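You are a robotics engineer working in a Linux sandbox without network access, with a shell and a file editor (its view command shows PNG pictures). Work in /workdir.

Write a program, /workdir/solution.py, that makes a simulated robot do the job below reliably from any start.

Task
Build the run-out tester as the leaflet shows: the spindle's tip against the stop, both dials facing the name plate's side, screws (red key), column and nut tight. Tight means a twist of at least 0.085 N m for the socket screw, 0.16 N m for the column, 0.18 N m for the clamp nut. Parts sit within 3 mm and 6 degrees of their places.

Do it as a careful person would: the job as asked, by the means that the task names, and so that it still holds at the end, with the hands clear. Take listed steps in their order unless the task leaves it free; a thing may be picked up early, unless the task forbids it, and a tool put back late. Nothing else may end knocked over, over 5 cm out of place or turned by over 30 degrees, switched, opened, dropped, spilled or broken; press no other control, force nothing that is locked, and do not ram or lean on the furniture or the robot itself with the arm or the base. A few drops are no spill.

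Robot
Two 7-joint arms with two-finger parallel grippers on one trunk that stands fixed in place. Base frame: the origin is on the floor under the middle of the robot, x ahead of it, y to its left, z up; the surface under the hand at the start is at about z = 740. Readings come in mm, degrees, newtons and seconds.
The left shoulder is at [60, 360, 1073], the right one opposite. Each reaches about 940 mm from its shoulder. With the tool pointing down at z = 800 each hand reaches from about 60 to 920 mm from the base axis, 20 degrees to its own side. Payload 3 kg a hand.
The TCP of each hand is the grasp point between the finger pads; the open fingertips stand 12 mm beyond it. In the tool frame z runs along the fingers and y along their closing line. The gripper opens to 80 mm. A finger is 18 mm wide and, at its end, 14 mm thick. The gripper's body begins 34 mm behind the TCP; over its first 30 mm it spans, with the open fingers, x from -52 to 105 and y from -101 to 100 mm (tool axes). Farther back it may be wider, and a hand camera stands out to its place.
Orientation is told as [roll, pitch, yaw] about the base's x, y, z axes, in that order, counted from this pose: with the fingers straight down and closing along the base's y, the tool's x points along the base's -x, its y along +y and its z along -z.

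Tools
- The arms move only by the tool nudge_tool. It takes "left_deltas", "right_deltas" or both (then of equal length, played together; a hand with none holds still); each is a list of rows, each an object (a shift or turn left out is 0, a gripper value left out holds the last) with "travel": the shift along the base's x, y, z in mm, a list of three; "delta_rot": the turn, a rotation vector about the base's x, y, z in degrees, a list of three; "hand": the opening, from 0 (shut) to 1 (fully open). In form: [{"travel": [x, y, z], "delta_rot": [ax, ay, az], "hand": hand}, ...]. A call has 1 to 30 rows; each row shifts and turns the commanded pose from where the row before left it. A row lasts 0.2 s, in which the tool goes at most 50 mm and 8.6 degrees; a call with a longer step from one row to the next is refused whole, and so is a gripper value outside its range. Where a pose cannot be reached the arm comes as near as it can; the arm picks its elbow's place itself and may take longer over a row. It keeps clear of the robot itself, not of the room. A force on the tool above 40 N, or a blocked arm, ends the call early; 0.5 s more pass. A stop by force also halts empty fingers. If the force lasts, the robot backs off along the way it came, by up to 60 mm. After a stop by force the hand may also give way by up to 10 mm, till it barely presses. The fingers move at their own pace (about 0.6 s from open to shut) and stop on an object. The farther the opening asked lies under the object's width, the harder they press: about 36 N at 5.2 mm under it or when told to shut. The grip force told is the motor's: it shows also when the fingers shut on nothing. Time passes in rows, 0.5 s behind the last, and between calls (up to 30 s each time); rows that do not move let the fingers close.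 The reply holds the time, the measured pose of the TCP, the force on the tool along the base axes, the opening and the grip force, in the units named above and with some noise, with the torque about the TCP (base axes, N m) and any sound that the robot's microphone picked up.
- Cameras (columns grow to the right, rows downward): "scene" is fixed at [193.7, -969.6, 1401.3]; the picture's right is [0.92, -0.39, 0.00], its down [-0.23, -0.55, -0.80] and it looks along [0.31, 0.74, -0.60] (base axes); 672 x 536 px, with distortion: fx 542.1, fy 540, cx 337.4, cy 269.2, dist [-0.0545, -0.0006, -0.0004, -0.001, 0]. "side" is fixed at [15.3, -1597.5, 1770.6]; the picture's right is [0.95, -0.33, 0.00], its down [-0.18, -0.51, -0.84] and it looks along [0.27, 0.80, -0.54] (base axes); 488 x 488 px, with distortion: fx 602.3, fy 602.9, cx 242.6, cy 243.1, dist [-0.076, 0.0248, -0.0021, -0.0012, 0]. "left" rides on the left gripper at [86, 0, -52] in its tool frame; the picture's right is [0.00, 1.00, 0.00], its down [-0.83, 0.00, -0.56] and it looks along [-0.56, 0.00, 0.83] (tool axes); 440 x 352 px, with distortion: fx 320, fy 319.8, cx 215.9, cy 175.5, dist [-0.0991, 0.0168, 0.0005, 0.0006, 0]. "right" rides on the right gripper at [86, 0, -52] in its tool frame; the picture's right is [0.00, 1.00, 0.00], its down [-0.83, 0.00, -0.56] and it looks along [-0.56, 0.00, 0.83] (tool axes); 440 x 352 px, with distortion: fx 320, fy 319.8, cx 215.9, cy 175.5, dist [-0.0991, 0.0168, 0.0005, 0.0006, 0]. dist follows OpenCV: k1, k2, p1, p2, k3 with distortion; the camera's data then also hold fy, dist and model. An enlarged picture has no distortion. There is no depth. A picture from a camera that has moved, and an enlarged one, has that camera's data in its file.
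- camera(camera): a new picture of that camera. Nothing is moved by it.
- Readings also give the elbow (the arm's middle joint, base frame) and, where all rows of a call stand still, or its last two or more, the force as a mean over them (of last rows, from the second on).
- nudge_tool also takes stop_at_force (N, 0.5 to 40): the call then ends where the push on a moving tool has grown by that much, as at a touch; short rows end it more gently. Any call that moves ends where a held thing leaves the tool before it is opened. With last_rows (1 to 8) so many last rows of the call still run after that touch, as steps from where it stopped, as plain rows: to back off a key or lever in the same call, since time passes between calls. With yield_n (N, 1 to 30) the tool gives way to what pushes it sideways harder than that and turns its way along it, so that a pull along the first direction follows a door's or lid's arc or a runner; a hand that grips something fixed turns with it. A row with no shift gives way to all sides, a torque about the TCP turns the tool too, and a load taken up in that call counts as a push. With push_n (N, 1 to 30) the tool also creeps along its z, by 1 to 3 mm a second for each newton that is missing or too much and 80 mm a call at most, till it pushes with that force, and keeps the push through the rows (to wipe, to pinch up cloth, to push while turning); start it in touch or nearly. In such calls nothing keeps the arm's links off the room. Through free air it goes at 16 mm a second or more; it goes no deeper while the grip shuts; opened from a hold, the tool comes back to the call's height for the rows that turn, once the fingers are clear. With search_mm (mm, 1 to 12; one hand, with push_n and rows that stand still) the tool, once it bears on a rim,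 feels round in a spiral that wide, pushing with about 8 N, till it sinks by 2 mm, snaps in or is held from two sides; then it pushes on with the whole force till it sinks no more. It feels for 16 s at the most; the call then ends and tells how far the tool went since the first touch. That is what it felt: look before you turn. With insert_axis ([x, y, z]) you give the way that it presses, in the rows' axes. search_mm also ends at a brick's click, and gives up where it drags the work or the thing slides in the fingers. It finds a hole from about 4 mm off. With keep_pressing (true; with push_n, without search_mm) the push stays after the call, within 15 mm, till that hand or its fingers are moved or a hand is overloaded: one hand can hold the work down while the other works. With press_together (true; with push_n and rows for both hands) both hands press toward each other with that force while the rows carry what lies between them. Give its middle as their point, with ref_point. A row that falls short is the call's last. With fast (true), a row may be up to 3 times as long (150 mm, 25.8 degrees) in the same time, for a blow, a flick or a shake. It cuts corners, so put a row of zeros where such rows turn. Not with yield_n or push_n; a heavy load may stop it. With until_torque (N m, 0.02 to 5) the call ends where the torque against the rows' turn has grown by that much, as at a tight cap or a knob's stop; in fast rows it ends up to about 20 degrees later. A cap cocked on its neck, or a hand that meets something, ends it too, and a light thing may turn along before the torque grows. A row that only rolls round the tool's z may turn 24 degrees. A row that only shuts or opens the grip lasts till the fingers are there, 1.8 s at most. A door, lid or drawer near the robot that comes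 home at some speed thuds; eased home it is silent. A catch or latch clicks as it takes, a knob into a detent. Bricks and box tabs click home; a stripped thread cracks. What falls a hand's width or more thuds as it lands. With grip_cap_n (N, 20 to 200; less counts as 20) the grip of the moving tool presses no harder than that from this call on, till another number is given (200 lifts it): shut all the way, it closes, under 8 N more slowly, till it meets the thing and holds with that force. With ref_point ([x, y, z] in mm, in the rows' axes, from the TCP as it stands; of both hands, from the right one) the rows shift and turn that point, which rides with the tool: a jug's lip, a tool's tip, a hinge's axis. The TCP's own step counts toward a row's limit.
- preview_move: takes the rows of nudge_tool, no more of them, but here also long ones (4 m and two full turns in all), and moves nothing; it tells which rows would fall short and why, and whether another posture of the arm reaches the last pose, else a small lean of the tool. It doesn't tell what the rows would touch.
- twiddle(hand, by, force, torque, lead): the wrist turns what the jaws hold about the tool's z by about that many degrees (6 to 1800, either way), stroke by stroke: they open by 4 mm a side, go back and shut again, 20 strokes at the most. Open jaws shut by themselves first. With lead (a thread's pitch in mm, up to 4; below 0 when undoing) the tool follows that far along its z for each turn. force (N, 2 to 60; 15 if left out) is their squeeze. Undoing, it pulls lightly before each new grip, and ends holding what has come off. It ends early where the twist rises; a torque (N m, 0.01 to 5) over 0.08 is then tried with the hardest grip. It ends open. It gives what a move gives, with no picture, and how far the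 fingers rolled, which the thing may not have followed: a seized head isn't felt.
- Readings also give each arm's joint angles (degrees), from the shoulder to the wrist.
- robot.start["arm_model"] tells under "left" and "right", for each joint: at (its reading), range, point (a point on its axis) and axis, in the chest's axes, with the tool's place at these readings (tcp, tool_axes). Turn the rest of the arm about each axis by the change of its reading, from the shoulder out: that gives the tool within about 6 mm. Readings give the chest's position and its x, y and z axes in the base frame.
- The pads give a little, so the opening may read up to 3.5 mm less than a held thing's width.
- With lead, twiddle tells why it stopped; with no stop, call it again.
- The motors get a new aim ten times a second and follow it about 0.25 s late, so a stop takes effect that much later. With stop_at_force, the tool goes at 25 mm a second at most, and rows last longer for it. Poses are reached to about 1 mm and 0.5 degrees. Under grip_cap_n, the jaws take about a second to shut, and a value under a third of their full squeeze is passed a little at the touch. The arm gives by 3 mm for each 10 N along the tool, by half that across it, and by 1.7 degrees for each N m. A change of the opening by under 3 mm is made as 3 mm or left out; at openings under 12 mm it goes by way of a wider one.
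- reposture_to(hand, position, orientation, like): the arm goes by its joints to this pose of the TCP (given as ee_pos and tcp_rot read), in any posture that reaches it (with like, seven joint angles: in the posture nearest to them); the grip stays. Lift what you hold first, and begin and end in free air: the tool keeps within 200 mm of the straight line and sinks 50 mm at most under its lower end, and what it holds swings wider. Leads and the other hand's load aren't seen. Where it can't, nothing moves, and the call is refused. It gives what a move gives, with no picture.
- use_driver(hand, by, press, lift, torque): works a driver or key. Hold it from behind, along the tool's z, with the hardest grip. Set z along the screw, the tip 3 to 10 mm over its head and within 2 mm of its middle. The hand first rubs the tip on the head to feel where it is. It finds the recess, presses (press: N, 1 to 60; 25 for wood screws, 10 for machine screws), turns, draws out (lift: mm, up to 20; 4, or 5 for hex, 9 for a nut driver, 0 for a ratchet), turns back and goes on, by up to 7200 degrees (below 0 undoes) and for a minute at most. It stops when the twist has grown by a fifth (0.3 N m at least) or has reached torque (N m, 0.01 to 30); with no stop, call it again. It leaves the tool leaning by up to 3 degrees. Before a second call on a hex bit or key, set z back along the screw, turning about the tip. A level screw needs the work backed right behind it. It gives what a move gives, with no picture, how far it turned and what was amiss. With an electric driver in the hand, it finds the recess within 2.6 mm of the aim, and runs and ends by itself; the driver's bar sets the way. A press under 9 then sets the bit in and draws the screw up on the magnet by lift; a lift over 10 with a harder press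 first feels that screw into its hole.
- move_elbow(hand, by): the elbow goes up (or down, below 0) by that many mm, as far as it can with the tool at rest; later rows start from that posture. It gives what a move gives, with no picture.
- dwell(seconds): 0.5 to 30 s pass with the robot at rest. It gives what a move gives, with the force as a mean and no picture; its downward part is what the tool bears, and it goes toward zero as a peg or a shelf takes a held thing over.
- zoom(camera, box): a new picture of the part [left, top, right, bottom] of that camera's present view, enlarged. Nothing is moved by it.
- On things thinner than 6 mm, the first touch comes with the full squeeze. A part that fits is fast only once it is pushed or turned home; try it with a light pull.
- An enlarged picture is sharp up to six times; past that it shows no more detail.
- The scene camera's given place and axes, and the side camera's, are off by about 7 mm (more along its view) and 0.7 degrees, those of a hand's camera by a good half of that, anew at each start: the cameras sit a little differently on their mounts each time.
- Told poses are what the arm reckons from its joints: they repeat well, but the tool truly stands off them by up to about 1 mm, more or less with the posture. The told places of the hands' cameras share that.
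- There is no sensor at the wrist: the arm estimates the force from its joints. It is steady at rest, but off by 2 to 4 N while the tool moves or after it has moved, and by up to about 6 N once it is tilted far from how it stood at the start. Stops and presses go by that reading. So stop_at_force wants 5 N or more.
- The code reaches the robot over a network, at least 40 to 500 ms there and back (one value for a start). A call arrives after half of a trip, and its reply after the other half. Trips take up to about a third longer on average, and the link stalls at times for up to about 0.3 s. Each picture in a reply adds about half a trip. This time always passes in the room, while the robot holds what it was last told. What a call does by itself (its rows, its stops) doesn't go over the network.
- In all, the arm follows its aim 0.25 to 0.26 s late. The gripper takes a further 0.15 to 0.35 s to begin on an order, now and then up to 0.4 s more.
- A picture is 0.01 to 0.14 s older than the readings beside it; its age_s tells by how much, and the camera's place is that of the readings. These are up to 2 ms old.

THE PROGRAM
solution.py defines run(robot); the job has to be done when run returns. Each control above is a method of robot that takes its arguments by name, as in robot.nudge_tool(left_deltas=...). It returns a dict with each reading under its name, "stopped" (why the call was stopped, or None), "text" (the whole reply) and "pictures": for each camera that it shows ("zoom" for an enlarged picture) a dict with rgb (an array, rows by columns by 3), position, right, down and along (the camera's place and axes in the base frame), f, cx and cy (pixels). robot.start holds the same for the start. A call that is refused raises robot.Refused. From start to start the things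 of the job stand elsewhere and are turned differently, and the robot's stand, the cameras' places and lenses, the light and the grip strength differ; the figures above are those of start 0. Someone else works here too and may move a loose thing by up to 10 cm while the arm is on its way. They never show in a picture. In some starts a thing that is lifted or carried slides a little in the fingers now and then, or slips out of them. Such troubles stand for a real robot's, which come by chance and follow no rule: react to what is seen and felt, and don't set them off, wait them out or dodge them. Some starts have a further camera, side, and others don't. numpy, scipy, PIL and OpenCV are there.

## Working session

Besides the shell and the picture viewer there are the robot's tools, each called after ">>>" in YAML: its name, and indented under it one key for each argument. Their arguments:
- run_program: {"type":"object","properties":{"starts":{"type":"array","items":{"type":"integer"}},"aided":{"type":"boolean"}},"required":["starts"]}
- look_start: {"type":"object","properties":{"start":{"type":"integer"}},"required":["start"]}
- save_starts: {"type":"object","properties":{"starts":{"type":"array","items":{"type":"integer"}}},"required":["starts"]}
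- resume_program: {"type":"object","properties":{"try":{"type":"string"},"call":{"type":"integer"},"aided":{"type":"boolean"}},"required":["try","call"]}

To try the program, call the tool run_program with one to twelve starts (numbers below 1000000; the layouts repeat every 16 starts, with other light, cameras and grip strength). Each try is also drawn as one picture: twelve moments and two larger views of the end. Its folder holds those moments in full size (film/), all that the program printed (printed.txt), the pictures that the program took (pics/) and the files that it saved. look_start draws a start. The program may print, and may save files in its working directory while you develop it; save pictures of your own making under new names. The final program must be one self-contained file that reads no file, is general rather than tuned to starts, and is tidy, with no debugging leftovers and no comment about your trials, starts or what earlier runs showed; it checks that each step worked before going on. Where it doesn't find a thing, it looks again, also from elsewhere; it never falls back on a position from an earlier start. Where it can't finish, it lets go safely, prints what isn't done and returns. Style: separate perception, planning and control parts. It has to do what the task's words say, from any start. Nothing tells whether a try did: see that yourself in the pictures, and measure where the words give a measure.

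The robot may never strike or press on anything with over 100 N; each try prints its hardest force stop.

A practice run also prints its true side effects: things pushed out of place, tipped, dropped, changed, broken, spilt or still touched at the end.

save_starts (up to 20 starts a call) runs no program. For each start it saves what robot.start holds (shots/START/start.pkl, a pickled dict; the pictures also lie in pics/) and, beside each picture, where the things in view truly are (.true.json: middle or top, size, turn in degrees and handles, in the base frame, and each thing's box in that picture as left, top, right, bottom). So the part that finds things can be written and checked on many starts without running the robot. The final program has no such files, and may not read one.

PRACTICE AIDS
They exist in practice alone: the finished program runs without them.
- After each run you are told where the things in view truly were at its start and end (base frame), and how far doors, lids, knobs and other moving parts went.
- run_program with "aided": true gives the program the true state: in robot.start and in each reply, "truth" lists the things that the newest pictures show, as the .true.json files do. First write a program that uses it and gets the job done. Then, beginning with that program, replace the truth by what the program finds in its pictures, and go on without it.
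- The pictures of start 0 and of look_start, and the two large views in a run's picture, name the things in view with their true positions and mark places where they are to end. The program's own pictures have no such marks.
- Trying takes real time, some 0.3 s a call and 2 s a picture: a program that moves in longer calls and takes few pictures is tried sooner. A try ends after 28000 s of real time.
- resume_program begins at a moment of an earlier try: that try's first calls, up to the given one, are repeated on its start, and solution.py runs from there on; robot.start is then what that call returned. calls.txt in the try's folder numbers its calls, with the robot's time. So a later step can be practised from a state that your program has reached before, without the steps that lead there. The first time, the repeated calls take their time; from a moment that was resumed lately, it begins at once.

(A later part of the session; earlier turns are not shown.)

```bash
cd /workdir && cat src/50_kinematics.py src/55_world.py src/60_grasps.py
```

```text
# ======================================================================================
# Planning: what the arms can reach
# ======================================================================================

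DOWN = np.diag([-1.0, 1.0, -1.0])       # the tool with its fingers straight down, at yaw 0
LINK_RADIUS = 72.0


def tool_rotation(yaw, pitch=0.0):
    """Fingers down, turned by yaw; a pitch above 0 raises the camera's side."""
    return turn(Z, yaw) @ turn(Y, pitch) @ DOWN


def swing_and_yaw(R):
    """A tool rotation as the lean of its z axis (a rotation vector) and the yaw before that lean."""
    lean = aligning(-Z, R[:, 2])
    return rotvec(lean), heading((lean.T @ R @ DOWN)[:, 0])


def glide(A, B, long_way=False, step=48.0, turn_step=8.3):
    """Evenly spaced poses from A (left out) to B; long_way rolls the tool the other way round."""
    (swing_a, yaw_a), (swing_b, yaw_b) = swing_and_yaw(A[:3, :3]), swing_and_yaw(B[:3, :3])
    roll = (yaw_b - yaw_a + 180) % 360 - 180
    roll -= np.copysign(360, roll) * long_way
    travel, lean = B[:3, 3] - A[:3, 3], swing_b - swing_a
    n = int(np.ceil(max(1e-6, np.linalg.norm(travel) / step, np.hypot(roll, np.linalg.norm(lean)) / turn_step)))
    while True:
        s = np.arange(1, n + 1) / n
        swings = Rotation.from_rotvec(swing_a + np.outer(s, lean), degrees=True).as_matrix()
        poses = [pose(A[:3, 3] + k * travel, S @ tool_rotation(yaw_a + k * roll)) for k, S in zip(s, swings)]
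        if max(gap(a, b)[1] for a, b in zip([A] + poses, poses)) <= turn_step + 0.2:
            return poses
        n += 1


class Chain:
    """The joints of one arm. forward and follow work on many postures at once."""

    SEEDS = np.array([(swivel, -15 - abs(swivel) / 3, -swivel, 135, -swivel / 2, 55, roll)
                      for swivel in (0, 50, -50) for roll in (-150, -45, 60)], float)

    def __init__(self, model, chest):
        self.rest = np.array(model["at"], float)
        self.low, self.high = np.array(model["range"], float).T
        self.points = apply(chest, model["point"])
        self.axes = unit(model["axis"]) @ chest[:3, :3].T
        u, _, vt = np.linalg.svd(np.array(model["tool_axes"], float).T)
        self.tool = chest @ pose(model["tcp"], u @ vt)
        self.solved = {}

    def forward(self, q):
        """The tool poses, and the points and axes of the joints."""
        R, p = np.tile(np.eye(3), (len(q), 1, 1)), np.zeros((len(q), 3))
        points, axes = [], []
        for j, angle in enumerate(np.radians(q - self.rest).T):
            points.append(R @ self.points[j] + p)
            axes.append(R @ self.axes[j])
            x, y, z = self.axes[j]
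            K = np.array([[0, -z, y], [z, 0, -x], [-y, x, 0]])
            R = R @ (np.eye(3) + np.sin(angle)[:, None, None] * K + (1 - np.cos(angle))[:, None, None] * (K @ K))
            p = points[-1] - R @ self.points[j]
        T = np.tile(np.eye(4), (len(q), 1, 1))
        T[:, :3, :3], T[:, :3, 3] = R, p
        return T @ self.tool, np.stack(points, 1), np.stack(axes, 1)

    def follow(self, q, target, iterations=3):
        """Small joint steps toward a pose, as the arm takes them: the new joints and what is left over in mm."""
        for left in range(iterations, -1, -1):
            T, points, axes = self.forward(q)
            turn_left = Rotation.from_matrix(target[:3, :3] @ T[:, :3, :3].transpose(0, 2, 1)).as_rotvec()
            error = np.hstack([(target[:3, 3] - T[:, :3, 3]) / 300, turn_left])
            if not left or np.abs(error).max() < 3e-4:
                return q, 300 * np.linalg.norm(error, axis=1)
            J = np.concatenate([np.cross(axes, T[:, None, :3, 3] - points) / 300, axes], axis=2)
            eased = J * np.clip(np.minimum(q - self.low, self.high - q) / 15, 0.05, 1)[:, :, None]
            step = eased @ np.linalg.solve(J.transpose(0, 2, 1) @ eased + 1e-3 * np.eye(6), error[:, :, None])
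            step = np.degrees(step[:, :, 0])
            step /= np.maximum(np.abs(step).max(axis=1, keepdims=True) / 20, 1)
            q = np.clip(q + step, self.low, self.high)

    def trace(self, q, path):
        """The postures along a path from q on; None if the arm would fall short or meet a joint's end."""
        postures = []
        for T in path:
            (q,), (left_over,) = self.follow(q[None], T)
            if left_over > 1.5 or self.margin(q) < min(2.0, self.margin(postures[-1]) if postures else 0.0):
                return None
            postures.append(q)
        return postures

    def margin(self, q):
        return np.minimum(q - self.low, self.high - q).min(axis=-1)

    def strain(self, q):
        """How awkward postures are; 0 is easy."""
        return (np.maximum(25 - self.margin(q), 0) / 14) ** 2 + (q[..., 2] / 70) ** 2 + (q[..., 4] / 110) ** 2 \
            + np.maximum(70 - q[..., 3], 0) / 20

    def postures(self, T):
        """The postures that reach a pose, or one much like it; the easiest first."""
        key = (*np.rint(T[:3, 3] / 20), *np.rint(T[:3, 1:3].ravel() * 12))
        if key not in self.solved:
            q, left_over = self.follow(self.SEEDS, T, 14)
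            q = q[(left_over < 1.5) & (self.margin(q) > 4)]
            self.solved[key] = q[np.argsort(self.strain(q))]
        return self.solved[key]

    def links(self, q):
        """The middles of balls that fill the arm from the elbow to the wrist."""
        (T,), (points,), _ = self.forward(np.array([q]))
        return np.vstack([np.linspace(points[3], points[5], 5), backed(T, 200)[:3, 3]])
# ======================================================================================
# Planning: what is on the bench, and the room that it leaves
# ======================================================================================

class Failure(Exception):
    """A step did not work."""


class World:
    """The things on the bench, as far as they are known."""

    def __init__(self):
        self.base = Thing(BASE)
        self.boards, self.scenery = [], []
        self.parts = [Thing(kind) for kind in PARTS for _ in range(kind.count)]
        self.built = []

    @property
    def fixtures(self):
        return [self.base] + self.boards + self.scenery

    def known(self, *but):
        return [part for part in self.parts if part.T is not None and part not in but]

    def things(self, *but):
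        return [thing for thing in self.fixtures + self.parts if thing.T is not None and thing not in but]

    def loose(self, kind=None):
        return [part for part in self.parts if part not in self.built and kind in (None, part.kind)]

    def holders(self, kind):
        return [board.T @ T for board in self.boards for holder, T in HOLDERS.get(kind, ()) if board.kind is holder]

    def unseen(self):
        """Stand-ins, in their holders, for the parts whose place is not known."""
        return [Thing(part.kind, T) for part in self.parts if part.T is None for T in self.holders(part.kind)]

    def move(self, fixture, T):
        """Gives a fixture a new pose; what is built on the base goes with it."""
        for part in self.built if fixture is self.base else ():
            part.T = T @ inverse(fixture.T) @ part.T
        fixture.T = T

    def on_bench(self, points):
        """Which points lie near the boards or the base, and not before the bench's edge."""
        front = min(apply(board.T, board.shape.corners)[:, 0].min() for board in self.boards)
        near = [thing.shape.distance(apply(inverse(thing.T), points)) < 170 for thing in self.boards + [self.base]]
        return np.any(near, axis=0) & (points[:, 0] > front - 50)

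    def set_down(self, part):
        """Corrects the lean and the height of a part that all but rests on a board or the bench."""
        down, bottoms = -part.T[2, :3], part.shape.bottoms
        if part.kind.round:
            bottoms = np.column_stack([np.outer(np.hypot(*bottoms.T[:2]), unit(down[:2] + 1e-9)), bottoms[:, 2]])
        bottom = part.T[:3, :3] @ bottoms[np.argmax(bottoms @ down)]
        if angle_between(bottom, -Z) < 3.5:
            part.T = pose(part.centre, aligning(bottom, -Z) @ part.T[:3, :3]) @ pose(-part.shape.centre)
        corners = apply(part.T, part.shape.corners)
        over_board = [(np.abs(apply(inverse(board.T), corners)[:, :2]) < (133, 153)).all(axis=1) for board in self.boards]
        height = (corners[:, 2] - np.where(np.any(over_board, axis=0), BOARD_Z, TABLE_Z)).min()
        if -3 < height < 1.2:
            part.T = shifted(part.T, -height * Z)


class Room:
    """The free room among some things, and beside the links of an arm."""

    def __init__(self, things, links=np.zeros((0, 3))):
        self.links = links
        self.items = [(thing.shape, inverse(thing.T), apply(thing.T, thing.shape.skin)) for thing in things]
        self.lows = np.array([skin.min(0) for *_, skin in self.items]).reshape(-1, 3)
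        self.highs = np.array([skin.max(0) for *_, skin in self.items]).reshape(-1, 3)

    def near(self, low, high):
        return [self.items[i] for i in np.flatnonzero(((self.lows < high) & (self.highs > low)).all(axis=1))]

    def around(self, shape, T, most=15.0):
        """How far a shape at a pose is from everything, up to most; below 0 it collides."""
        corners, back = apply(T, shape.corners), inverse(T)
        low, high = corners.min(0) - most, corners.max(0) + most
        least = min(most, corners[:, 2].min() - TABLE_Z)
        if len(self.links):
            least = min(least, shape.distance(apply(back, self.links)).min() - LINK_RADIUS)
        for other, other_back, skin in self.near(low, high):
            if least < -1:
                break
            skin = skin[((skin > low) & (skin < high)).all(axis=1)]
            least = min(least, other.distance(apply(other_back, corners)).min(),
                        shape.distance(apply(back, skin)).min() if len(skin) else most)
        return least

    def around_links(self, links, most=15.0):
        """The same for the links of an arm."""
        reach = LINK_RADIUS + most
        gaps = [reach, links[:, 2].min() - TABLE_Z]
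        for other, back, skin in self.near(links.min(0) - reach, links.max(0) + reach):
            close = links[other.distance(apply(back, links)) < reach]
            if len(close):
                gaps.append(np.linalg.norm(skin[::4, None] - close, axis=2).min() if other.radius < 200 else
                            other.distance(apply(back, close)).min())
        if len(self.links):
            gaps.append(np.linalg.norm(links[:, None] - self.links, axis=2).min() - LINK_RADIUS)
        return min(gaps) - LINK_RADIUS

    def posture(self, chain, T):
        """The easiest posture that reaches a pose with its links clear, or None."""
        return next((q for q in chain.postures(T) if self.around_links(chain.links(q)) > 12), None)


def lying_on(part, others):
    """Those of the others that lifting the part would lift or tip."""
    def hit(other):
        room = Room([other])
        now = room.around(part.shape, shifted(part.T, 3 * Z))
        return min(room.around(part.shape, shifted(part.T, rise * Z)) for rise in (7, 12, 20, 35)) < min(now, -1.0) \
            or now < -2.5

    return [other for other in others if other.centre[2] > part.centre[2] - 8 and hit(other)]


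def resting_places(world, part, count=6):
    """Poses in which a part could be laid aside, with free room round them; the nearest first."""
    bottoms = part.shape.bottoms @ part.T[:3, :3].T
    bottom = bottoms[np.argmin(bottoms[:, 2])]
    R = aligning(bottom, -Z) @ part.T[:3, :3]
    lowest = ((part.shape.corners - part.shape.centre) @ R[2]).min()
    clutter = cKDTree(np.vstack([skin[skin[:, 2] > BOARD_Z + 2, :2] for *_, skin in Room(world.things(part)).items]))
    spots = np.array([apply(board.T, (x, y, 0)) for board in world.boards
                      for x in range(-120, 121, 15) for y in range(-135, 136, 15)
                      if min(135 - abs(x), 155 - abs(y)) > 0.6 * part.shape.radius + 15])
    free = np.minimum(clutter.query(spots[:, :2])[0] - part.shape.radius, 45)
    away = np.linalg.norm(spots - part.centre, axis=1)
    order = [i for i in np.argsort(away / 25 - free) if free[i] > 3 and away[i] > 40]
    return [pose(spots[i] - lowest * Z, turn(Z, yaw) @ R) @ pose(-part.shape.centre)
            for i in order[:2 * count:2] for yaw in (0, 60, -60)]
# ======================================================================================
# Planning: how a part is taken, handed over and put in
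# ======================================================================================

STAND_OFF = 45.0            # the straight way into and out of a grasp
FINGER_GAPS = ((6.0, 0.0), (3.5, 0.5), (2.0, 1.3))      # between each open finger and the part, with its cost
PAD_SPOTS = ((0, 3, 0.0), (0, 6, 0.2), (0, 8, 0.6), (0, 9.5, 1.2), (4.5, 7.5, 1.0), (-4.5, 7.5, 1.0))
HAND_OVER_COST = 3.5


def along_axis(width, *stations):
    """Pinches across a round part, for (place on its axis, cost) pairs."""
    return [((0, 0, z), Y, width, cost) for z, cost in stations]


# Where a part can be pinched: (point, closing line, width, cost).
PINCHES = {
    VEE: [((0, -2, 19), X, 14, 0), ((0, -26, 4.7), X, 14, 1.2), ((0, 0, 24), Y, 30, 0.4), ((0, -11.5, 5), Y, 53, 1.5),
          ((0, 10, 17), Z, 34, 1.2), ((0, -10, 17), Z, 34, 1.2), ((0, -28, 4.7), Z, 9.4, 1.5)],
    SCREW: along_axis(9.9, (19, 0), (20, 0.3)) + along_axis(5.7, (5, 0.2), (3, 0.4)) + [((0, 0, 11), Z, 22, 1.5)],
    KEY: [((0, 0, 104.5), Y, 15, 0)],
    ROD: along_axis(8, (86, 0), (70, 0.2), (50, 0.3)),
    STOP: along_axis(12, (41, 0), (28, 0.3)) + along_axis(8, (4, 1)),
    SPINDLE: along_axis(8, *((z, abs(z - 78) / 50) for z in range(36, 101, 8))) + along_axis(11.8, (127, 0.8)),
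    COLUMN: along_axis(18, (62, 0), (66, 0.3), (48, 0.1), (35, 0), (24, 0)) + along_axis(28.6, (6, 1)),
    SLEEVE: along_axis(28, (42, 0), (45, 0.3), (25, 0), (11, 0.2)) + [((0, 0, 25), Z, 50, 1.2)],
    ARM: [((0, y, 6), X, 32, abs(y + 30) / 40) for y in (-48, -34, -17, 0)]
    + [((x, -70, 6), Y, 20, 1.5) for x in (-27, 27)] + [((0, y, 6), Z, 12, 1) for y in (-70, -48, -17)],
    WASHER: along_axis(28, (4, 0)) + [((8, 0, 4), Z, 8, 0.6)],
    NUT: along_axis(32.4, (12.5, 0), (15, 0.3)) + along_axis(20, (2.5, 1)) + [((0, 0, 10), Z, 20, 0.8)],
    DIAL: [((0, 0, z), Y, 18.2, 0) for z in (2, 9)] + [((0, 0, 0), turn(Y, a) @ X, 41, 0.3 + abs(a) / 60) for a in (0, 25, -25, 50, -50)]
    + [((0, 0, -37), turn(Z, a) @ X, 8, 0.9) for a in range(0, 180, 15)],
}


@dataclass(eq=False)
class Grasp:
    """A way to hold a part: T is the tool's pose in the part's frame."""
    T: np.ndarray
    width: float
    cost: float
    rough: bool = False

    @property
    def coaxial(self):
        return self.T[2, 2] < -0.9985 and np.hypot(*self.T[:2, 3]) < 2.5


@lru_cache(maxsize=None)
def grasps(kind):
    """The grasps that a kind's pinches allow, from all sides."""
    found = []
    for point, closing, width, cost in PINCHES[kind]:
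        angles = range(0, 360, 15) if not kind.round or point[0] else (0,) if closing is Z else range(0, 181, 15)
        for angle, side in itertools.product(angles, (1, -1)):
            approach = turn(closing, angle) @ frame(closing, -Z)[:, 0]
            R = frame(approach, np.cross(side * closing, approach))
            found += [Grasp(pose(point - R @ (x, 0, z), R), width, cost + extra + 0.15 * (angle % 90 != 0))
                      for x, z, extra in PAD_SPOTS]
    return found


def rough_grasps(part):
    """Grasps from above at any angle, in which the part turns as the jaws shut: good enough to drag it out."""
    found, skin = [], apply(part.T, part.shape.skin)
    offsets = np.arange(-part.shape.radius - 3, part.shape.radius + 4, 2.5 if part.shape.radius < 15 else 6)
    for yaw, pitch, offset in itertools.product(range(0, 360, 15), (0, 20, -20), offsets):
        R = tool_rotation(yaw, pitch)
        T = pose(part.centre + offset * unit(R[:, 0] * (1, 1, 0)), R)
        T[2, 3] += skin[:, 2].min() + 0.5 - apply(T, hand_shape(10).corners)[:, 2].min()
        between = apply(inverse(T), skin)
        between = between[np.abs(between[:, 0]) < 9.5]
        if len(between) and np.ptp(between[:, 0]) > 6 and np.ptp(between[:, 1]) < 62:
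            T = T @ pose(Y * (between[:, 1].min() + between[:, 1].max()) / 2)
            found.append(Grasp(inverse(part.T) @ T, np.ceil(np.ptp(between[:, 1])),
                               1 + abs(offset) / part.shape.radius + np.ptp(between[:, 1]) / part.shape.radius, True))
    return found


@lru_cache(maxsize=None)
def way_is_free(kind, grasp, finger_gap):
    """Whether the open fingers get in and out past the part itself, and only the pads touch it when they shut."""
    skin, hand = apply(inverse(grasp.T), kind.shape.skin), hand_shape(grasp.width + 2 * finger_gap)
    return (grasp.rough or hand_shape(grasp.width + 2).distance(skin).min() > 0.3) and \
        all(hand.distance(skin + d * Z).min() > 0.6 * min(finger_gap, 3.5) for d in (0, 8, 18, 30, STAND_OFF))


def same_poses(kind, T, step=15):
    """The poses that a part cannot tell from T; those of a round part include the ones with a level y axis."""
    if not kind.round:
        return kind.likenesses(T)
    level = lambda P: pose(P[:3, 3], frame(P[:3, 2], Z if abs(P[2, 2]) < 0.99 else X))
    return [level(P) @ spin(Z, angle) for P in kind.likenesses(T) for angle in range(0, 360, step)]


@dataclass(eq=False)
class Contact:
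    """An arm's tool at a part, with the opening at which it comes or goes and its posture."""
    arm: object
    grasp: Grasp
    part_pose: np.ndarray
    opening: float
    posture: np.ndarray
    cost: float

    @property
    def T(self):
        return self.part_pose @ self.grasp.T


@dataclass
class Plan:
    """Take, give and receive (None without a hand-over), and put."""
    cost: float
    take: Contact
    put: Contact
    give: Contact = None
    receive: Contact = None


class Site:
    """The ways in which the hands can get at a part in any of some poses. They are worked out when asked for."""

    def __init__(self, kind, ways, poses, things, lean_cost, rise, shunned=()):
        self.kind, self.poses, self.rise, self.shunned = kind, poses, rise, shunned
        self.room = Room([thing for thing in things if thing.kind.colour != SOFT])
        self.soft = Room([thing for thing in things if thing.kind.colour == SOFT])
        downward = -np.array(poses)[:, 2, :3] @ np.array([grasp.T[:3, 2] for grasp in ways]).T
        lean = np.degrees(np.arccos(np.clip(downward.T, -1, 1)))
        self.bounds = dict(zip(ways, np.where(lean < 66, lean_cost * (lean / 30) ** 2, np.inf)))
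        self.least = {grasp: bounds.min() for grasp, bounds in self.bounds.items()}
        self.fit = lru_cache(maxsize=None)(self.fit)
        self.best = lru_cache(maxsize=None)(self.best)

    def fit(self, grasp, p):
        """The cost of the tightness round a grasp at the pose number p, and the best opening there."""
        T = self.poses[p] @ grasp.T
        best = np.inf, None
        for finger_gap, cost in FINGER_GAPS:
            hand = hand_shape(grasp.width + 2 * finger_gap)
            if cost < best[0] and self.room.around(hand, T, 1) > -0.5 and way_is_free(self.kind, grasp, finger_gap):
                free = 5.0
                for step in [shifted(T, Z * z) for z in (4, 15, *range(30, int(self.rise), 20))] + \
                            [backed(T, d) for d in (12, 25, STAND_OFF)]:
                    free = min(free, self.room.around(hand, step, 5)) if free > 0.5 else free
                if free > 0.5:
                    cost += 0.12 * (5 - free) ** 2 + (self.soft.items != [] and self.soft.around(hand, T, 1) < 0)
                    best = min(best, (cost, grasp.width + 2 * finger_gap))
        return best

    def best(self, grasp, arm):
        """The best contact of an arm by a grasp, or None."""
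        best, bounds = None, self.bounds[grasp]
        for p in np.argsort(bounds):
            if bounds[p] + 0.15 >= (best.cost if best else np.inf):
                break
            T = self.poses[p] @ grasp.T
            cost, opening = self.fit(grasp, p)
            cost += bounds[p] + sum(5.0 for other, S in self.shunned if other is arm and
                                            (np.array(gap(S, T)) < (12, 25)).all())
            if cost < (best.cost if best else np.inf):
                q = self.room.posture(arm.chain, T)
                if q is not None and cost + arm.chain.strain(q) < (best.cost if best else np.inf):
                    best = Contact(arm, grasp, self.poses[p], opening, q, cost + arm.chain.strain(q))
        return best


class Planner:
    """Finds the cheapest way to bring a part to one of some poses."""

    def __init__(self, world, arms):
        self.world, self.arms = world, arms

    def plan(self, part, goals, rise, coaxial=False, shunned=()):
        """rise: how far above its goal the part comes in; shunned: (arm, tool pose) pairs that have failed."""
        takes = Site(part.kind, grasps(part.kind), same_poses(part.kind, part.T), self.world.things(part), 0.5, 20, shunned)
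        puts = self.puts(part, goals, rise, coaxial)
        best = self.direct(takes, puts)
        if best is None or best.cost > HAND_OVER_COST + 1:
            limit = best.cost if best else np.inf
            best = self.handed(self.contacts(takes, 0.8, 240, limit), puts, limit) or best
        return best

    def pass_on(self, arm, goals, rise, coaxial):
        """A plan in which an arm hands the part that it holds to the other, or None."""
        held = Contact(arm, arm.grasp, arm.load.T, arm.pinch + 7, arm.joints, 0)
        return self.handed([(0, held)], self.puts(arm.load, goals, rise, coaxial), np.inf)

    def puts(self, part, goals, rise, coaxial):
        ways = [grasp for grasp in grasps(part.kind) if grasp.coaxial or not coaxial]
        return Site(part.kind, ways, goals, self.world.things(part), 1.6, rise)

    def aside(self, part, shunned=()):
        """A plan to lay a part down in the open, or None."""
        kind, things, places = part.kind, self.world.things(part), resting_places(self.world, part)
        for ways, poses in ((grasps(kind), same_poses(kind, part.T)), (rough_grasps(part), [part.T])):
            ways = [Grasp(inverse(part.T) @ P @ grasp.T, grasp.width, grasp.cost, grasp.rough)
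                    for P in poses for grasp in ways if (P @ grasp.T)[2, 2] < -0.7]
            if ways and places:
                plan = self.direct(Site(kind, ways, [part.T], things, 0.5, 20, shunned), Site(kind, ways, places, things, 0.5, 20))
                if plan:
                    return plan
        return None

    def put(self, arm, goals, rise):
        """The best contact at one of some poses for the part that an arm holds, or None."""
        part, grasp = arm.load, arm.grasp
        return Site(part.kind, [grasp], goals, self.world.things(part), 1.6, rise).best(grasp, arm)

    def crossing(self, contact):
        """The cost of reaching over to the other arm's side."""
        return max(0.0, -contact.T[1, 3] * np.sign(contact.arm.chain.points[1, 1]) + 60) / 150

    def direct(self, takes, puts):
        """The best plan in which one hand takes and puts the part, or None."""
        bound = lambda grasp: 1.5 * grasp.cost + takes.least[grasp] + puts.least[grasp]
        best = None
        for grasp in sorted(puts.least, key=bound):
            if bound(grasp) + 0.3 >= (best.cost if best else np.inf):
                break
            for arm in self.arms:
                take = takes.best(grasp, arm)
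                put = take and puts.best(grasp, arm)
                if put:
                    cost = 1.5 * grasp.cost + take.cost + put.cost + self.crossing(take)
                    if best is None or cost < best.cost:
                        best = Plan(cost, take, put)
        return best

    def contacts(self, site, weight, most, limit):
        """The best contacts at a site for a hand-over, with their costs; the grasp's own counts by weight."""
        bound = lambda grasp: weight * grasp.cost + site.least[grasp]
        found = []
        for grasp in sorted(site.least, key=bound):
            if len(found) >= most or bound(grasp) + HAND_OVER_COST >= limit:
                break
            found += [(weight * grasp.cost + c.cost + self.crossing(c), c) for c in (site.best(grasp, arm) for arm in self.arms) if c]
        return found

    def handed(self, takes, puts, limit):
        """The best plan with a hand-over from one of the rated contacts takes that costs less than limit, or None."""
        pairs = [(a + b + HAND_OVER_COST, take, put) for (a, take), (b, put) in
                 itertools.product(takes, self.contacts(puts, 1.2, 30 + 150 // max(len(takes), 1), limit)) if take.arm is not put.arm]
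        best, tried = None, 0
        for cost, take, put in sorted(pairs, key=lambda pair: pair[0])[:2500]:
            for P in same_poses(puts.kind, np.eye(4), 45):
                if cost + 0.3 >= limit or tried > 25:
                    return best
                tightness, opening = hands_apart(take.grasp, put.grasp, tuple(P.ravel()))
                if cost + tightness < limit:
                    tried += 1
                    meeting = self.meeting(puts.room, take, put, P, opening)
                    if meeting and cost + tightness + meeting[0].cost + meeting[1].cost < limit:
                        limit = cost + tightness + meeting[0].cost + meeting[1].cost
                        best = Plan(limit, take, put, *meeting)
        return best

    def meeting(self, room, take, put, P, opening):
        """The two contacts of a hand-over, low over a free spot of the bench; or None."""
        giver, taker = take.grasp.T[:3, 2], (P @ put.grasp.T)[:3, 2]
        across = -np.sign(take.arm.chain.points[1, 1]) * Y
        level = frame(across, -Z) @ frame(giver - taker, giver + taker).T

        def contacts(point, R):
            T = pose(point, R) @ pose(-take.grasp.T[:3, 3])
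            found = []
            for arm, grasp, part_pose, width in ((take.arm, take.grasp, T, take.grasp.width + 7), (put.arm, put.grasp, T @ P, opening)):
                tool = part_pose @ grasp.T
                q = room.posture(arm.chain, tool) if room.around(hand_shape(width), tool, 25) > 20 else None
                if q is None or room.posture(arm.chain, backed(tool, STAND_OFF)) is None:
                    return None
                found.append(Contact(arm, grasp, part_pose, width, q,
                                     0.5 * arm.chain.strain(q) + 0.4 * max(tool[2, 2] + 0.7, 0)))
            links = [contact.arm.chain.links(contact.posture) for contact in found]
            return found if Room([], links[0]).around_links(links[1]) > 10 else None

        rolls = (0, 30, -30, 60, -60) if angle_between(giver, taker) < 150 else range(0, 360, 45)
        turns = [turn(Z, yaw) @ turn(Y, roll) @ level for yaw in (0, 30, -30) for roll in rolls]
        rated = [(found[0].cost + found[1].cost, R) for R, found in ((R, contacts((480, 0, 980), R)) for R in turns) if found]
        spots = sorted(itertools.product((420, 480, 540), (-180, -90, 0, 90, 180), (860, 900, 940, 980)),
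                       key=lambda p: p[2] - min(np.linalg.norm(p[:2] - self.world.base.centre[:2]), 170) + 0.1 * abs(p[1]))
        for cost, R in sorted(rated, key=lambda entry: entry[0])[:1]:
            for spot in spots:
                found = contacts(spot, R)
                if found and found[0].cost + found[1].cost < cost + 0.4:
                    return found
        return None


@lru_cache(maxsize=None)
def hands_apart(giver, taker, likeness):
    """The cost of the tightness between two hands on one part, and the opening for the one that takes it."""
    T = inverse(giver.T) @ np.reshape(likeness, (4, 4)) @ taker.T
    if T[2, 2] > 0.55:
        return np.inf, None
    high = shifted(np.eye(4), 2 * TABLE_Z * Z)
    for finger_gap, cost in FINGER_GAPS[:2]:
        free = 6.0
        moves = [(giver.width, taker.width + 2 * finger_gap, backed(T, d)) for d in (0, 10, 22, STAND_OFF)]
        moves += [(giver.width + 7, taker.width, shifted(T, d * Z)) for d in (0, 10, 22, STAND_OFF)]
        for giver_opening, taker_opening, P in moves:
            if free > 2.4:
                free = min(free, hand_room(round(giver_opening)).around(hand_shape(taker_opening), high @ P, 6))
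        if free > 2.4:
            return cost + 0.15 * (6 - free) ** 2, taker.width + 2 * finger_gap
    return np.inf, None


@lru_cache(maxsize=None)
def hand_room(opening):
    """The room round a hand that stands far above the bench."""
    return Room([Thing(hand_kind(opening), pose(2 * TABLE_Z * Z))])
```

```bash
cd /workdir && cat src/70_control.py src/75_motion.py src/85_handling.py src/88_fitting.py
```

```text
# ======================================================================================
# Control: the two arms
# ======================================================================================

SIDES = ("left", "right")
FULL_OPENING = 80.0
CAMERA_IN_TOOL = pose((86, 0, -52), frame((-0.5623, 0, 0.8269), Y))


class Arm:
    """One arm: its last readings, the pose that it was last told, and the part that it holds."""

    def __init__(self, side, start):
        self.side, self.sign = side, 1 if side == "left" else -1
        chest = pose(start["chest position"], np.array(start["chest axes"], float).T)
        self.chain = Chain(start["arm_model"][side], chest)
        self.load = self.hold = self.pinch = None
        self.read(start)
        self.aim = self.T
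        self.camera = Camera(apply(inverse(self.T), start["pictures"][side]["position"]))

    def read(self, reply):
        get = lambda name: np.array(reply[f"{self.side}_{name}"], float)
        self.T = pose(get("ee_pos"), Rotation.from_euler("xyz", get("tcp_rot"), degrees=True).as_matrix() @ DOWN)
        self.joints, self.force, self.torque = get("joint angles"), get("contact_force"), get("wrist_torque")
        self.width = float(get("grip_width"))
        if self.load:
            self.load.T = self.T @ self.hold

    def holds(self, part, T=None):
        """Notes which part the hand holds, if any, and where that is now."""
        self.load = part
        if part:
            part.T, self.hold = T, inverse(self.T) @ T

    @property
    def grasp(self):
        return Grasp(inverse(self.hold), self.pinch, 0, True)

    @property
    def hand(self):
        return Thing(hand_kind(round(self.width)), self.T)


def rows_of(poses):
    return [{"travel": (b[:3, 3] - a[:3, 3]).round(4).tolist(),
             "delta_rot": rotvec(b[:3, :3] @ a[:3, :3].T).round(4).tolist()} for a, b in zip(poses, poses[1:])]


class Rig:
    """The robot's controls, with the arms' state kept up to date."""

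    def __init__(self, robot):
        self.robot = robot
        self.arms = [Arm(side, robot.start) for side in SIDES]

    def other(self, arm):
        return self.arms[arm is self.arms[0]]

    def call(self, tool, **arguments):
        try:
            reply = getattr(self.robot, tool)(**arguments)
        except self.robot.Refused as refusal:
            raise Failure(f"{tool} was refused: {refusal}") from refusal
        if "left_ee_pos" in reply:
            for arm in self.arms:
                arm.read(reply)
        return reply

    def work(self, tool, arm, **arguments):
        """Calls a control that moves an arm by itself."""
        reply = self.call(tool, hand=arm.side, **arguments)
        arm.aim = arm.T
        return reply

    def play(self, arm, path, opening=None, **options):
        """Sends poses as rows, 30 a call; returns the last reply, which may tell of a stop."""
        for first in range(0, len(path), 30):
            poses = [arm.aim] + path[first:first + 30]
            rows = rows_of(poses)
            if opening is not None:
                rows[0]["hand"] = float(np.clip(opening / FULL_OPENING, 0, 1))
            arm.aim = poses[-1]
            reply = self.call("nudge_tool", **{arm.side + "_deltas": rows}, **options)
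            astray = (np.array(gap(arm.aim, arm.T)) > (2.5, 1.2)).any() and np.linalg.norm(arm.force) < 6
            if "on the row's line" in reply["text"]:
                arm.aim = min((T for a, b in zip(poses, poses[1:]) for T in [a] + glide(a, b, step=0.2, turn_step=0.5)),
                              key=lambda T: sum(gap(T, arm.T)))
            elif reply["stopped"] or astray or "push_n" in options:
                arm.aim = arm.T
            if reply["stopped"]:
                break
        return reply

    def grip(self, arm, opening):
        return self.play(arm, [arm.aim], opening)

    def allows(self, arm, path):
        """Whether the robot itself finds a path in reach."""
        poses = [arm.aim] + path[::-1][::len(path) // 30 + 1][::-1]
        return "every row is in reach" in self.call("preview_move", **{arm.side + "_deltas": rows_of(poses)})["text"]
# ======================================================================================
# Control: moves through the room
# ======================================================================================

BERTH = 14.0        # the room that a travelling hand keeps round itself
CRUISE_Z = 812.0    # it stays above this height, and so above any lying part that has not been seen


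def raised(T, level):
    return shifted(T, max(0.0, level - T[2, 3]) * Z)


class Mover:
    """Takes the hands from pose to pose without touching anything."""

    def __init__(self, rig, world):
        self.rig, self.world = rig, world

    def room(self, arm, *but):
        """The room that everything but its own load leaves an arm."""
        other = self.rig.other(arm)
        things = [thing for thing in self.world.things(arm.load, *but) if thing.kind.colour != SOFT]
        return Room(things + self.world.unseen() + [other.hand], other.chain.links(other.joints))

    @staticmethod
    def clearance(room, arm, T, opening):
        free = room.around(hand_shape(opening), T, BERTH)
        return min(free, room.around(arm.load.shape, T @ arm.hold, BERTH)) if arm.load else free

    def routes(self, arm, room, goal, opening, then):
        """Clear paths to a goal, the lowest first, each with the strain of the posture that it ends in."""
        ends = [(T, min(self.clearance(room, arm, T, opening) - 1, 3.0)) for T in (arm.aim, goal)]
        corners = np.vstack([hand_shape(opening).corners] + ([apply(arm.hold, arm.load.shape.corners)] if arm.load else []))

        def clear(T):
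            away = [np.linalg.norm(T[:2, 3] - end[:2, 3]) + gap(T, end)[1] for end, _ in ends]
            needed = min([BERTH] + [free + 0.25 * distance for distance, (_, free) in zip(away, ends)])
            return (min(away) < 40 or apply(T, corners)[:, 2].min() > CRUISE_Z) and \
                self.clearance(room, arm, T, opening) >= needed

        lowest = min(arm.aim[2, 3], goal[2, 3])
        for level in [None] + [level for level in range(830, 1140, 35) if level > lowest + 10]:
            stops = [arm.aim, goal] if level is None else [arm.aim, raised(arm.aim, level), raised(goal, level), goal]
            for long_way in (False, True):
                legs = [(a, b, long_way and i == len(stops) // 2 - 1) for i, (a, b) in enumerate(zip(stops, stops[1:]))]
                legs = [leg for leg in legs if leg[2] or max(gap(*leg[:2])) > 1e-3] or legs[:1]
                if all(clear(T) for leg in legs for T in glide(*leg, step=16)):
                    path = [T for leg in legs for T in glide(*leg) + [leg[1]]]
                    postures = arm.chain.trace(arm.joints, path + [T for end in then for T in glide(goal, end)])
                    if postures and all(room.around_links(arm.chain.links(q)) > 0 for q in postures[::-2]):
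                        yield path, arm.chain.strain(postures[-1])

    def travel(self, arm, goal, opening=None, then=(), like=None):
        """Goes to a pose, in a posture from which the poses then are in reach, and that is as easy as like."""
        room, widest = self.room(arm), max(arm.width, opening or 0)
        like = room.posture(arm.chain, goal) if like is None else like
        if like is None:
            raise Failure("a pose is out of reach")
        if opening is not None and opening < arm.width - 20 and self.clearance(room, arm, goal, widest) < BERTH:
            self.rig.grip(arm, opening)
            widest = opening
        for slack in (0.8, np.inf):
            for path, strain in itertools.islice(self.routes(arm, room, goal, widest, then), 3):
                if strain < arm.chain.strain(like) + slack and self.rig.allows(arm, path):
                    return self.follow(arm, path, opening)
            if slack < np.inf:
                self.reposture(arm, goal, like)
        raise Failure("no clear way was found")

    def follow(self, arm, path, opening=None):
        reply = self.rig.play(arm, path, opening)
        if reply["stopped"] or gap(arm.T, path[-1])[0] > 6:
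            raise Failure(f"the {arm.side} arm did not arrive ({reply['stopped']})")

    def reposture(self, arm, goal, like):
        """Swings the arm, high over the bench, into a posture from which it comes to the goal as like."""
        high = lambda T: pose((min(T[0, 3], 500), T[1, 3], max(T[2, 3], 1030)), T[:3, :3])
        postures = arm.chain.trace(like, glide(goal, high(goal)))
        path = next((path for path, _ in self.routes(arm, self.room(arm), high(arm.aim), arm.width, ())), None)
        if postures and path and self.rig.allows(arm, path):
            self.follow(arm, path)
            angles = Rotation.from_matrix(goal[:3, :3] @ DOWN).as_euler("xyz", degrees=True)
            with contextlib.suppress(Failure):
                self.rig.work("reposture_to", arm, position=high(goal)[:3, 3].tolist(), orientation=angles.tolist(),
                              like=postures[-1].tolist())

    def slide(self, arm, goal, step=15.0, force=None):
        """Goes straight to a pose, step mm a row, or till it meets that force; tells whether it got there."""
        options = {"stop_at_force": force} if force else {}
        return not self.rig.play(arm, glide(arm.aim, goal, step=step), **options)["stopped"]

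    def settle(self, arm, goal):
        """Comes down to a pose, and on the way makes up for what the arm stands off its aim."""
        for rise in (3, 0):
            lag = arm.aim @ inverse(arm.T)
            self.slide(arm, shifted(lag @ goal, rise * Z), 6.0)

    def rise(self, arm):
        """Lifts the hand straight up till it and its load are clear of everything."""
        room = self.room(arm)
        heights = [z for z in range(20, 160, 10) if self.clearance(room, arm, shifted(arm.aim, z * Z), arm.width) > 10]
        return self.slide(arm, shifted(arm.aim, (heights[0] if heights else 60) * Z), 12.0)

    def park(self, arm):
        """Takes an arm out of the other's way."""
        place = np.array([400, 500 * arm.sign, 1080])
        if np.linalg.norm(arm.T[:3, 3] - place) > 40:
            yaw = swing_and_yaw(arm.T[:3, :3])[1]
            goals = [pose(place, tool_rotation(yaw * share)) for share in (1, 0.7, 0.4, 0)]
            easy = [goal for goal in goals if any(arm.chain.strain(arm.chain.postures(goal)[:1]) < 0.2)]
            self.travel(arm, (easy + goals[-1:])[0])
# ======================================================================================
# Control: taking parts, passing them from hand to hand, and laying them down
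# ======================================================================================

AWKWARD = 9.0       # a plan that costs more is worth laying the part in the open first


class Handler:
    def __init__(self, rig, world, mover, eyes):
        self.rig, self.world, self.mover, self.eyes = rig, world, mover, eyes
        self.planner = Planner(world, rig.arms)
        self.shunned = []

    def fetch(self, part, goals, rise, coaxial=False):
        """Gets a part into a hand that can put it at one of the goals, and returns that hand's arm."""
        for arm in self.rig.arms:
            if arm.load is part:
                if (arm.grasp.coaxial or not coaxial) and self.planner.put(arm, goals, rise):
                    return arm
                plan = self.planner.pass_on(arm, goals, rise, coaxial)
                if plan:
                    return self.hand_over(part, plan)
            if arm.load:
                self.put_down(arm)
        plan = self.uncover(part, goals, rise, coaxial)
        self.pick(part, plan.take)
        return self.hand_over(part, plan) if plan.give else plan.take.arm

    def uncover(self, part, goals, rise, coaxial):
        """Finds a part and moves what is in the way, or the part itself, till there is a good plan for it."""
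        moved = []
        while len(moved) < 5:
            self.eyes.locate(part)
            others = [other for other in self.world.loose() if other.T is not None and other not in moved + [part]
                      and other.kind is not KEY]
            on_top = lying_on(part, others)
            if on_top:
                moved.append(on_top[0])
                self.eyes.locate(on_top[0])
                self.lay_aside(on_top[0])
                continue
            plan = self.planner.plan(part, goals, rise, coaxial, self.shunned)
            if plan and (plan.cost < AWKWARD or part in moved):
                return plan
            neighbours = [] if plan else sorted(others, key=lambda other: -overlap(other, part))[:2]
            nuisance = next((each for each in [part] + neighbours if moved.count(each) < 2 and self.lay_aside(each)), None)
            if nuisance:
                moved.append(nuisance)
            elif plan:
                return plan
            else:
                break
        raise Failure(f"no grasp of the {part.kind.name} was found")

    def lay_aside(self, part):
        """Moves a part into the open; tells whether there was a way to."""
        plan = self.planner.aside(part, self.shunned)
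        if plan:
            self.pick(part, plan.take)
            self.lay_down(plan.put)
        return plan is not None

    def pick(self, part, contact):
        arm = contact.arm
        self.mover.park(self.rig.other(arm))
        self.mover.travel(arm, backed(contact.T, STAND_OFF), contact.opening, [contact.T], contact.posture)
        before = part.T
        self.eyes.sight(arm, part)
        self.world.set_down(part)
        self.close_in(part, contact, shifted(contact.T, (part.T @ inverse(before) @ contact.T - contact.T)[:3, 3]))
        self.mover.rise(arm)
        self.check_hold(arm)
        if not contact.grasp.rough:
            self.eyes.in_hand(arm)

    def close_in(self, part, contact, T):
        """Goes straight in to the tool pose T and shuts the jaws on the part."""
        arm, width = contact.arm, contact.grasp.width
        self.mover.slide(arm, backed(T, 22))
        self.mover.slide(arm, shifted(T, (arm.aim[:3, 3] - arm.T[:3, 3]) * (1, 1, 0)), 4.0, 10.0)
        if gap(arm.T, T)[0] < 3:
            self.rig.grip(arm, 0)
            if (2 if contact.grasp.rough else width - 3.8) < arm.width < width + 2.5:
                missed = apply(inverse(arm.T), T[:3, 3]) * (1, 0, 1)
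                arm.pinch = arm.width if contact.grasp.rough else width
                return arm.holds(part, arm.T @ pose(missed) @ inverse(contact.grasp.T))
            self.rig.grip(arm, contact.opening)
        self.shunned.append((arm, contact.T))
        self.mover.slide(arm, backed(arm.aim, STAND_OFF))
        raise Failure(f"the {part.kind.name} was missed")

    def check_hold(self, arm):
        """Raises Failure, and notes where to look for the part, if the hand has lost it."""
        part = arm.load
        if arm.width < max(min(arm.pinch - 4.5, 0.5 * arm.pinch), 1.5):
            arm.holds(None)
            part.T = shifted(part.T, (BOARD_Z + 8 - part.centre[2]) * Z)
            raise Failure(f"the {part.kind.name} has slipped out")

    def hand_over(self, part, plan):
        giver, taker = plan.give.arm, plan.receive.arm
        self.mover.park(taker)
        self.mover.travel(giver, plan.give.T, like=plan.give.posture)
        self.check_hold(giver)
        self.eyes.in_hand(giver)
        target = lambda: part.T @ inverse(plan.give.part_pose) @ plan.receive.T
        if self.mover.room(taker, part).around(hand_shape(plan.receive.opening), target(), 2) < 0.5:
            raise Failure(f"the {part.kind.name} has slid in the fingers")
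        self.mover.travel(taker, backed(target(), STAND_OFF), plan.receive.opening, [target()], plan.receive.posture)
        self.check_hold(giver)
        self.eyes.sight(taker, part)
        giver.holds(part, part.T)
        self.close_in(part, plan.receive, target())
        self.let_go(giver, plan.give.opening)
        self.mover.park(giver)
        self.check_hold(taker)
        self.eyes.in_hand(taker)
        return taker

    def let_go(self, arm, opening):
        self.rig.grip(arm, opening)
        arm.holds(None)
        self.mover.slide(arm, backed(arm.aim, 15), 5.0)
        self.mover.slide(arm, backed(arm.aim, STAND_OFF - 15))

    def lay_down(self, contact):
        arm = contact.arm
        self.mover.travel(arm, shifted(contact.T, 30 * Z), then=[contact.T], like=contact.posture)
        self.mover.slide(arm, shifted(contact.T, 12 * Z))
        self.mover.slide(arm, shifted(contact.T, -0.5 * Z), 2.0, 6.0)
        self.let_go(arm, contact.opening)

    def put_down(self, arm):
        """Lays what a hand holds in the open."""
        self.mover.park(self.rig.other(arm))
        contact = self.planner.put(arm, resting_places(self.world, arm.load), 20)
        if contact is None:
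            raise Failure(f"no place was found for the {arm.load.kind.name}")
        self.lay_down(contact)
# ======================================================================================
# Control: putting parts in, and tightening them
# ======================================================================================

HOVER = 10.0        # how far a part hangs over the first touch while it is looked at


@dataclass(eq=False)
class Seat:
    """Where a part goes, in the base's frame.

    entry: how far it goes down after it could first touch; thread: how far it is then screwed in;
    mates: the kinds of parts that guide it."""
    kind: Kind
    T: np.ndarray
    entry: float
    thread: float = 0.0
    mates: tuple = ()
    part: Thing = None

    @property
    def loose(self):
        """The part's pose before it is screwed in."""
        return shifted(self.T, self.thread * Z)


class Fitter:
    def __init__(self, rig, world, mover, eyes, handler):
        self.rig, self.world, self.mover, self.eyes, self.handler = rig, world, mover, eyes, handler

    def bring(self, part, fixture, goals, entry, mates=(), coaxial=False):
        """Brings a part over one of some poses in a fixture's frame; returns the contact that puts it there."""
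        places = lambda: [fixture.T @ T for T in goals]
        for _ in range(4):
            arm = self.handler.fetch(part, places(), entry + HOVER, coaxial)
            contact = self.handler.planner.put(arm, places(), entry + HOVER)
            if contact is None:
                continue
            self.mover.park(self.rig.other(arm))
            self.mover.travel(arm, shifted(contact.T, (entry + HOVER) * Z), then=[contact.T], like=contact.posture)
            self.handler.check_hold(arm)
            G = self.eyes.line_up(arm, fixture, inverse(fixture.T) @ contact.part_pose, mates)
            if (np.array(gap(G @ inverse(arm.hold), contact.T)) < (4, 3)).all():
                return replace(contact, grasp=arm.grasp, part_pose=G)
        raise Failure(f"the {part.kind.name} could not be brought to its place")

    def lower(self, contact, entry, slack=1.6):
        """Lets a part down to its place, feeling for the way in where it bears on a rim."""
        arm, part = contact.arm, contact.arm.load
        left = lambda: arm.T[2, 3] - contact.T[2, 3]
        self.mover.settle(arm, shifted(contact.T, (entry + 3) * Z))
        self.mover.slide(arm, shifted(arm.aim, -(left() + 1) * Z), 2.0, 8.0)
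        for _ in range(3):
            before = left()
            if before < slack:
                return
            self.rig.play(arm, [arm.aim] * 3, push_n=12, search_mm=4, insert_axis=[0, 0, -1])
            if left() > before - 1:
                break
        if left() > slack:
            self.mover.slide(arm, shifted(arm.aim, (entry + HOVER - left()) * Z), 4.0)
            raise Failure(f"the {part.kind.name} did not go in")

    def release(self, contact, seat):
        """Lets go of a part at its seat and makes sure that it stays there."""
        arm, part = contact.arm, contact.arm.load
        self.handler.let_go(arm, contact.opening)
        if not self.eyes.finds_at(arm, part, contact.part_pose):
            raise Failure(f"the {part.kind.name} does not sit in its place")
        self.world.built.append(part)
        seat.part = part

    def put_in(self, part, seat, coaxial=False):
        mates = [other for other in self.world.built if other.kind in seat.mates]
        contact = self.bring(part, self.world.base, same_poses(part.kind, seat.loose), seat.entry, mates, coaxial)
        self.lower(contact, seat.entry)
        return contact
```

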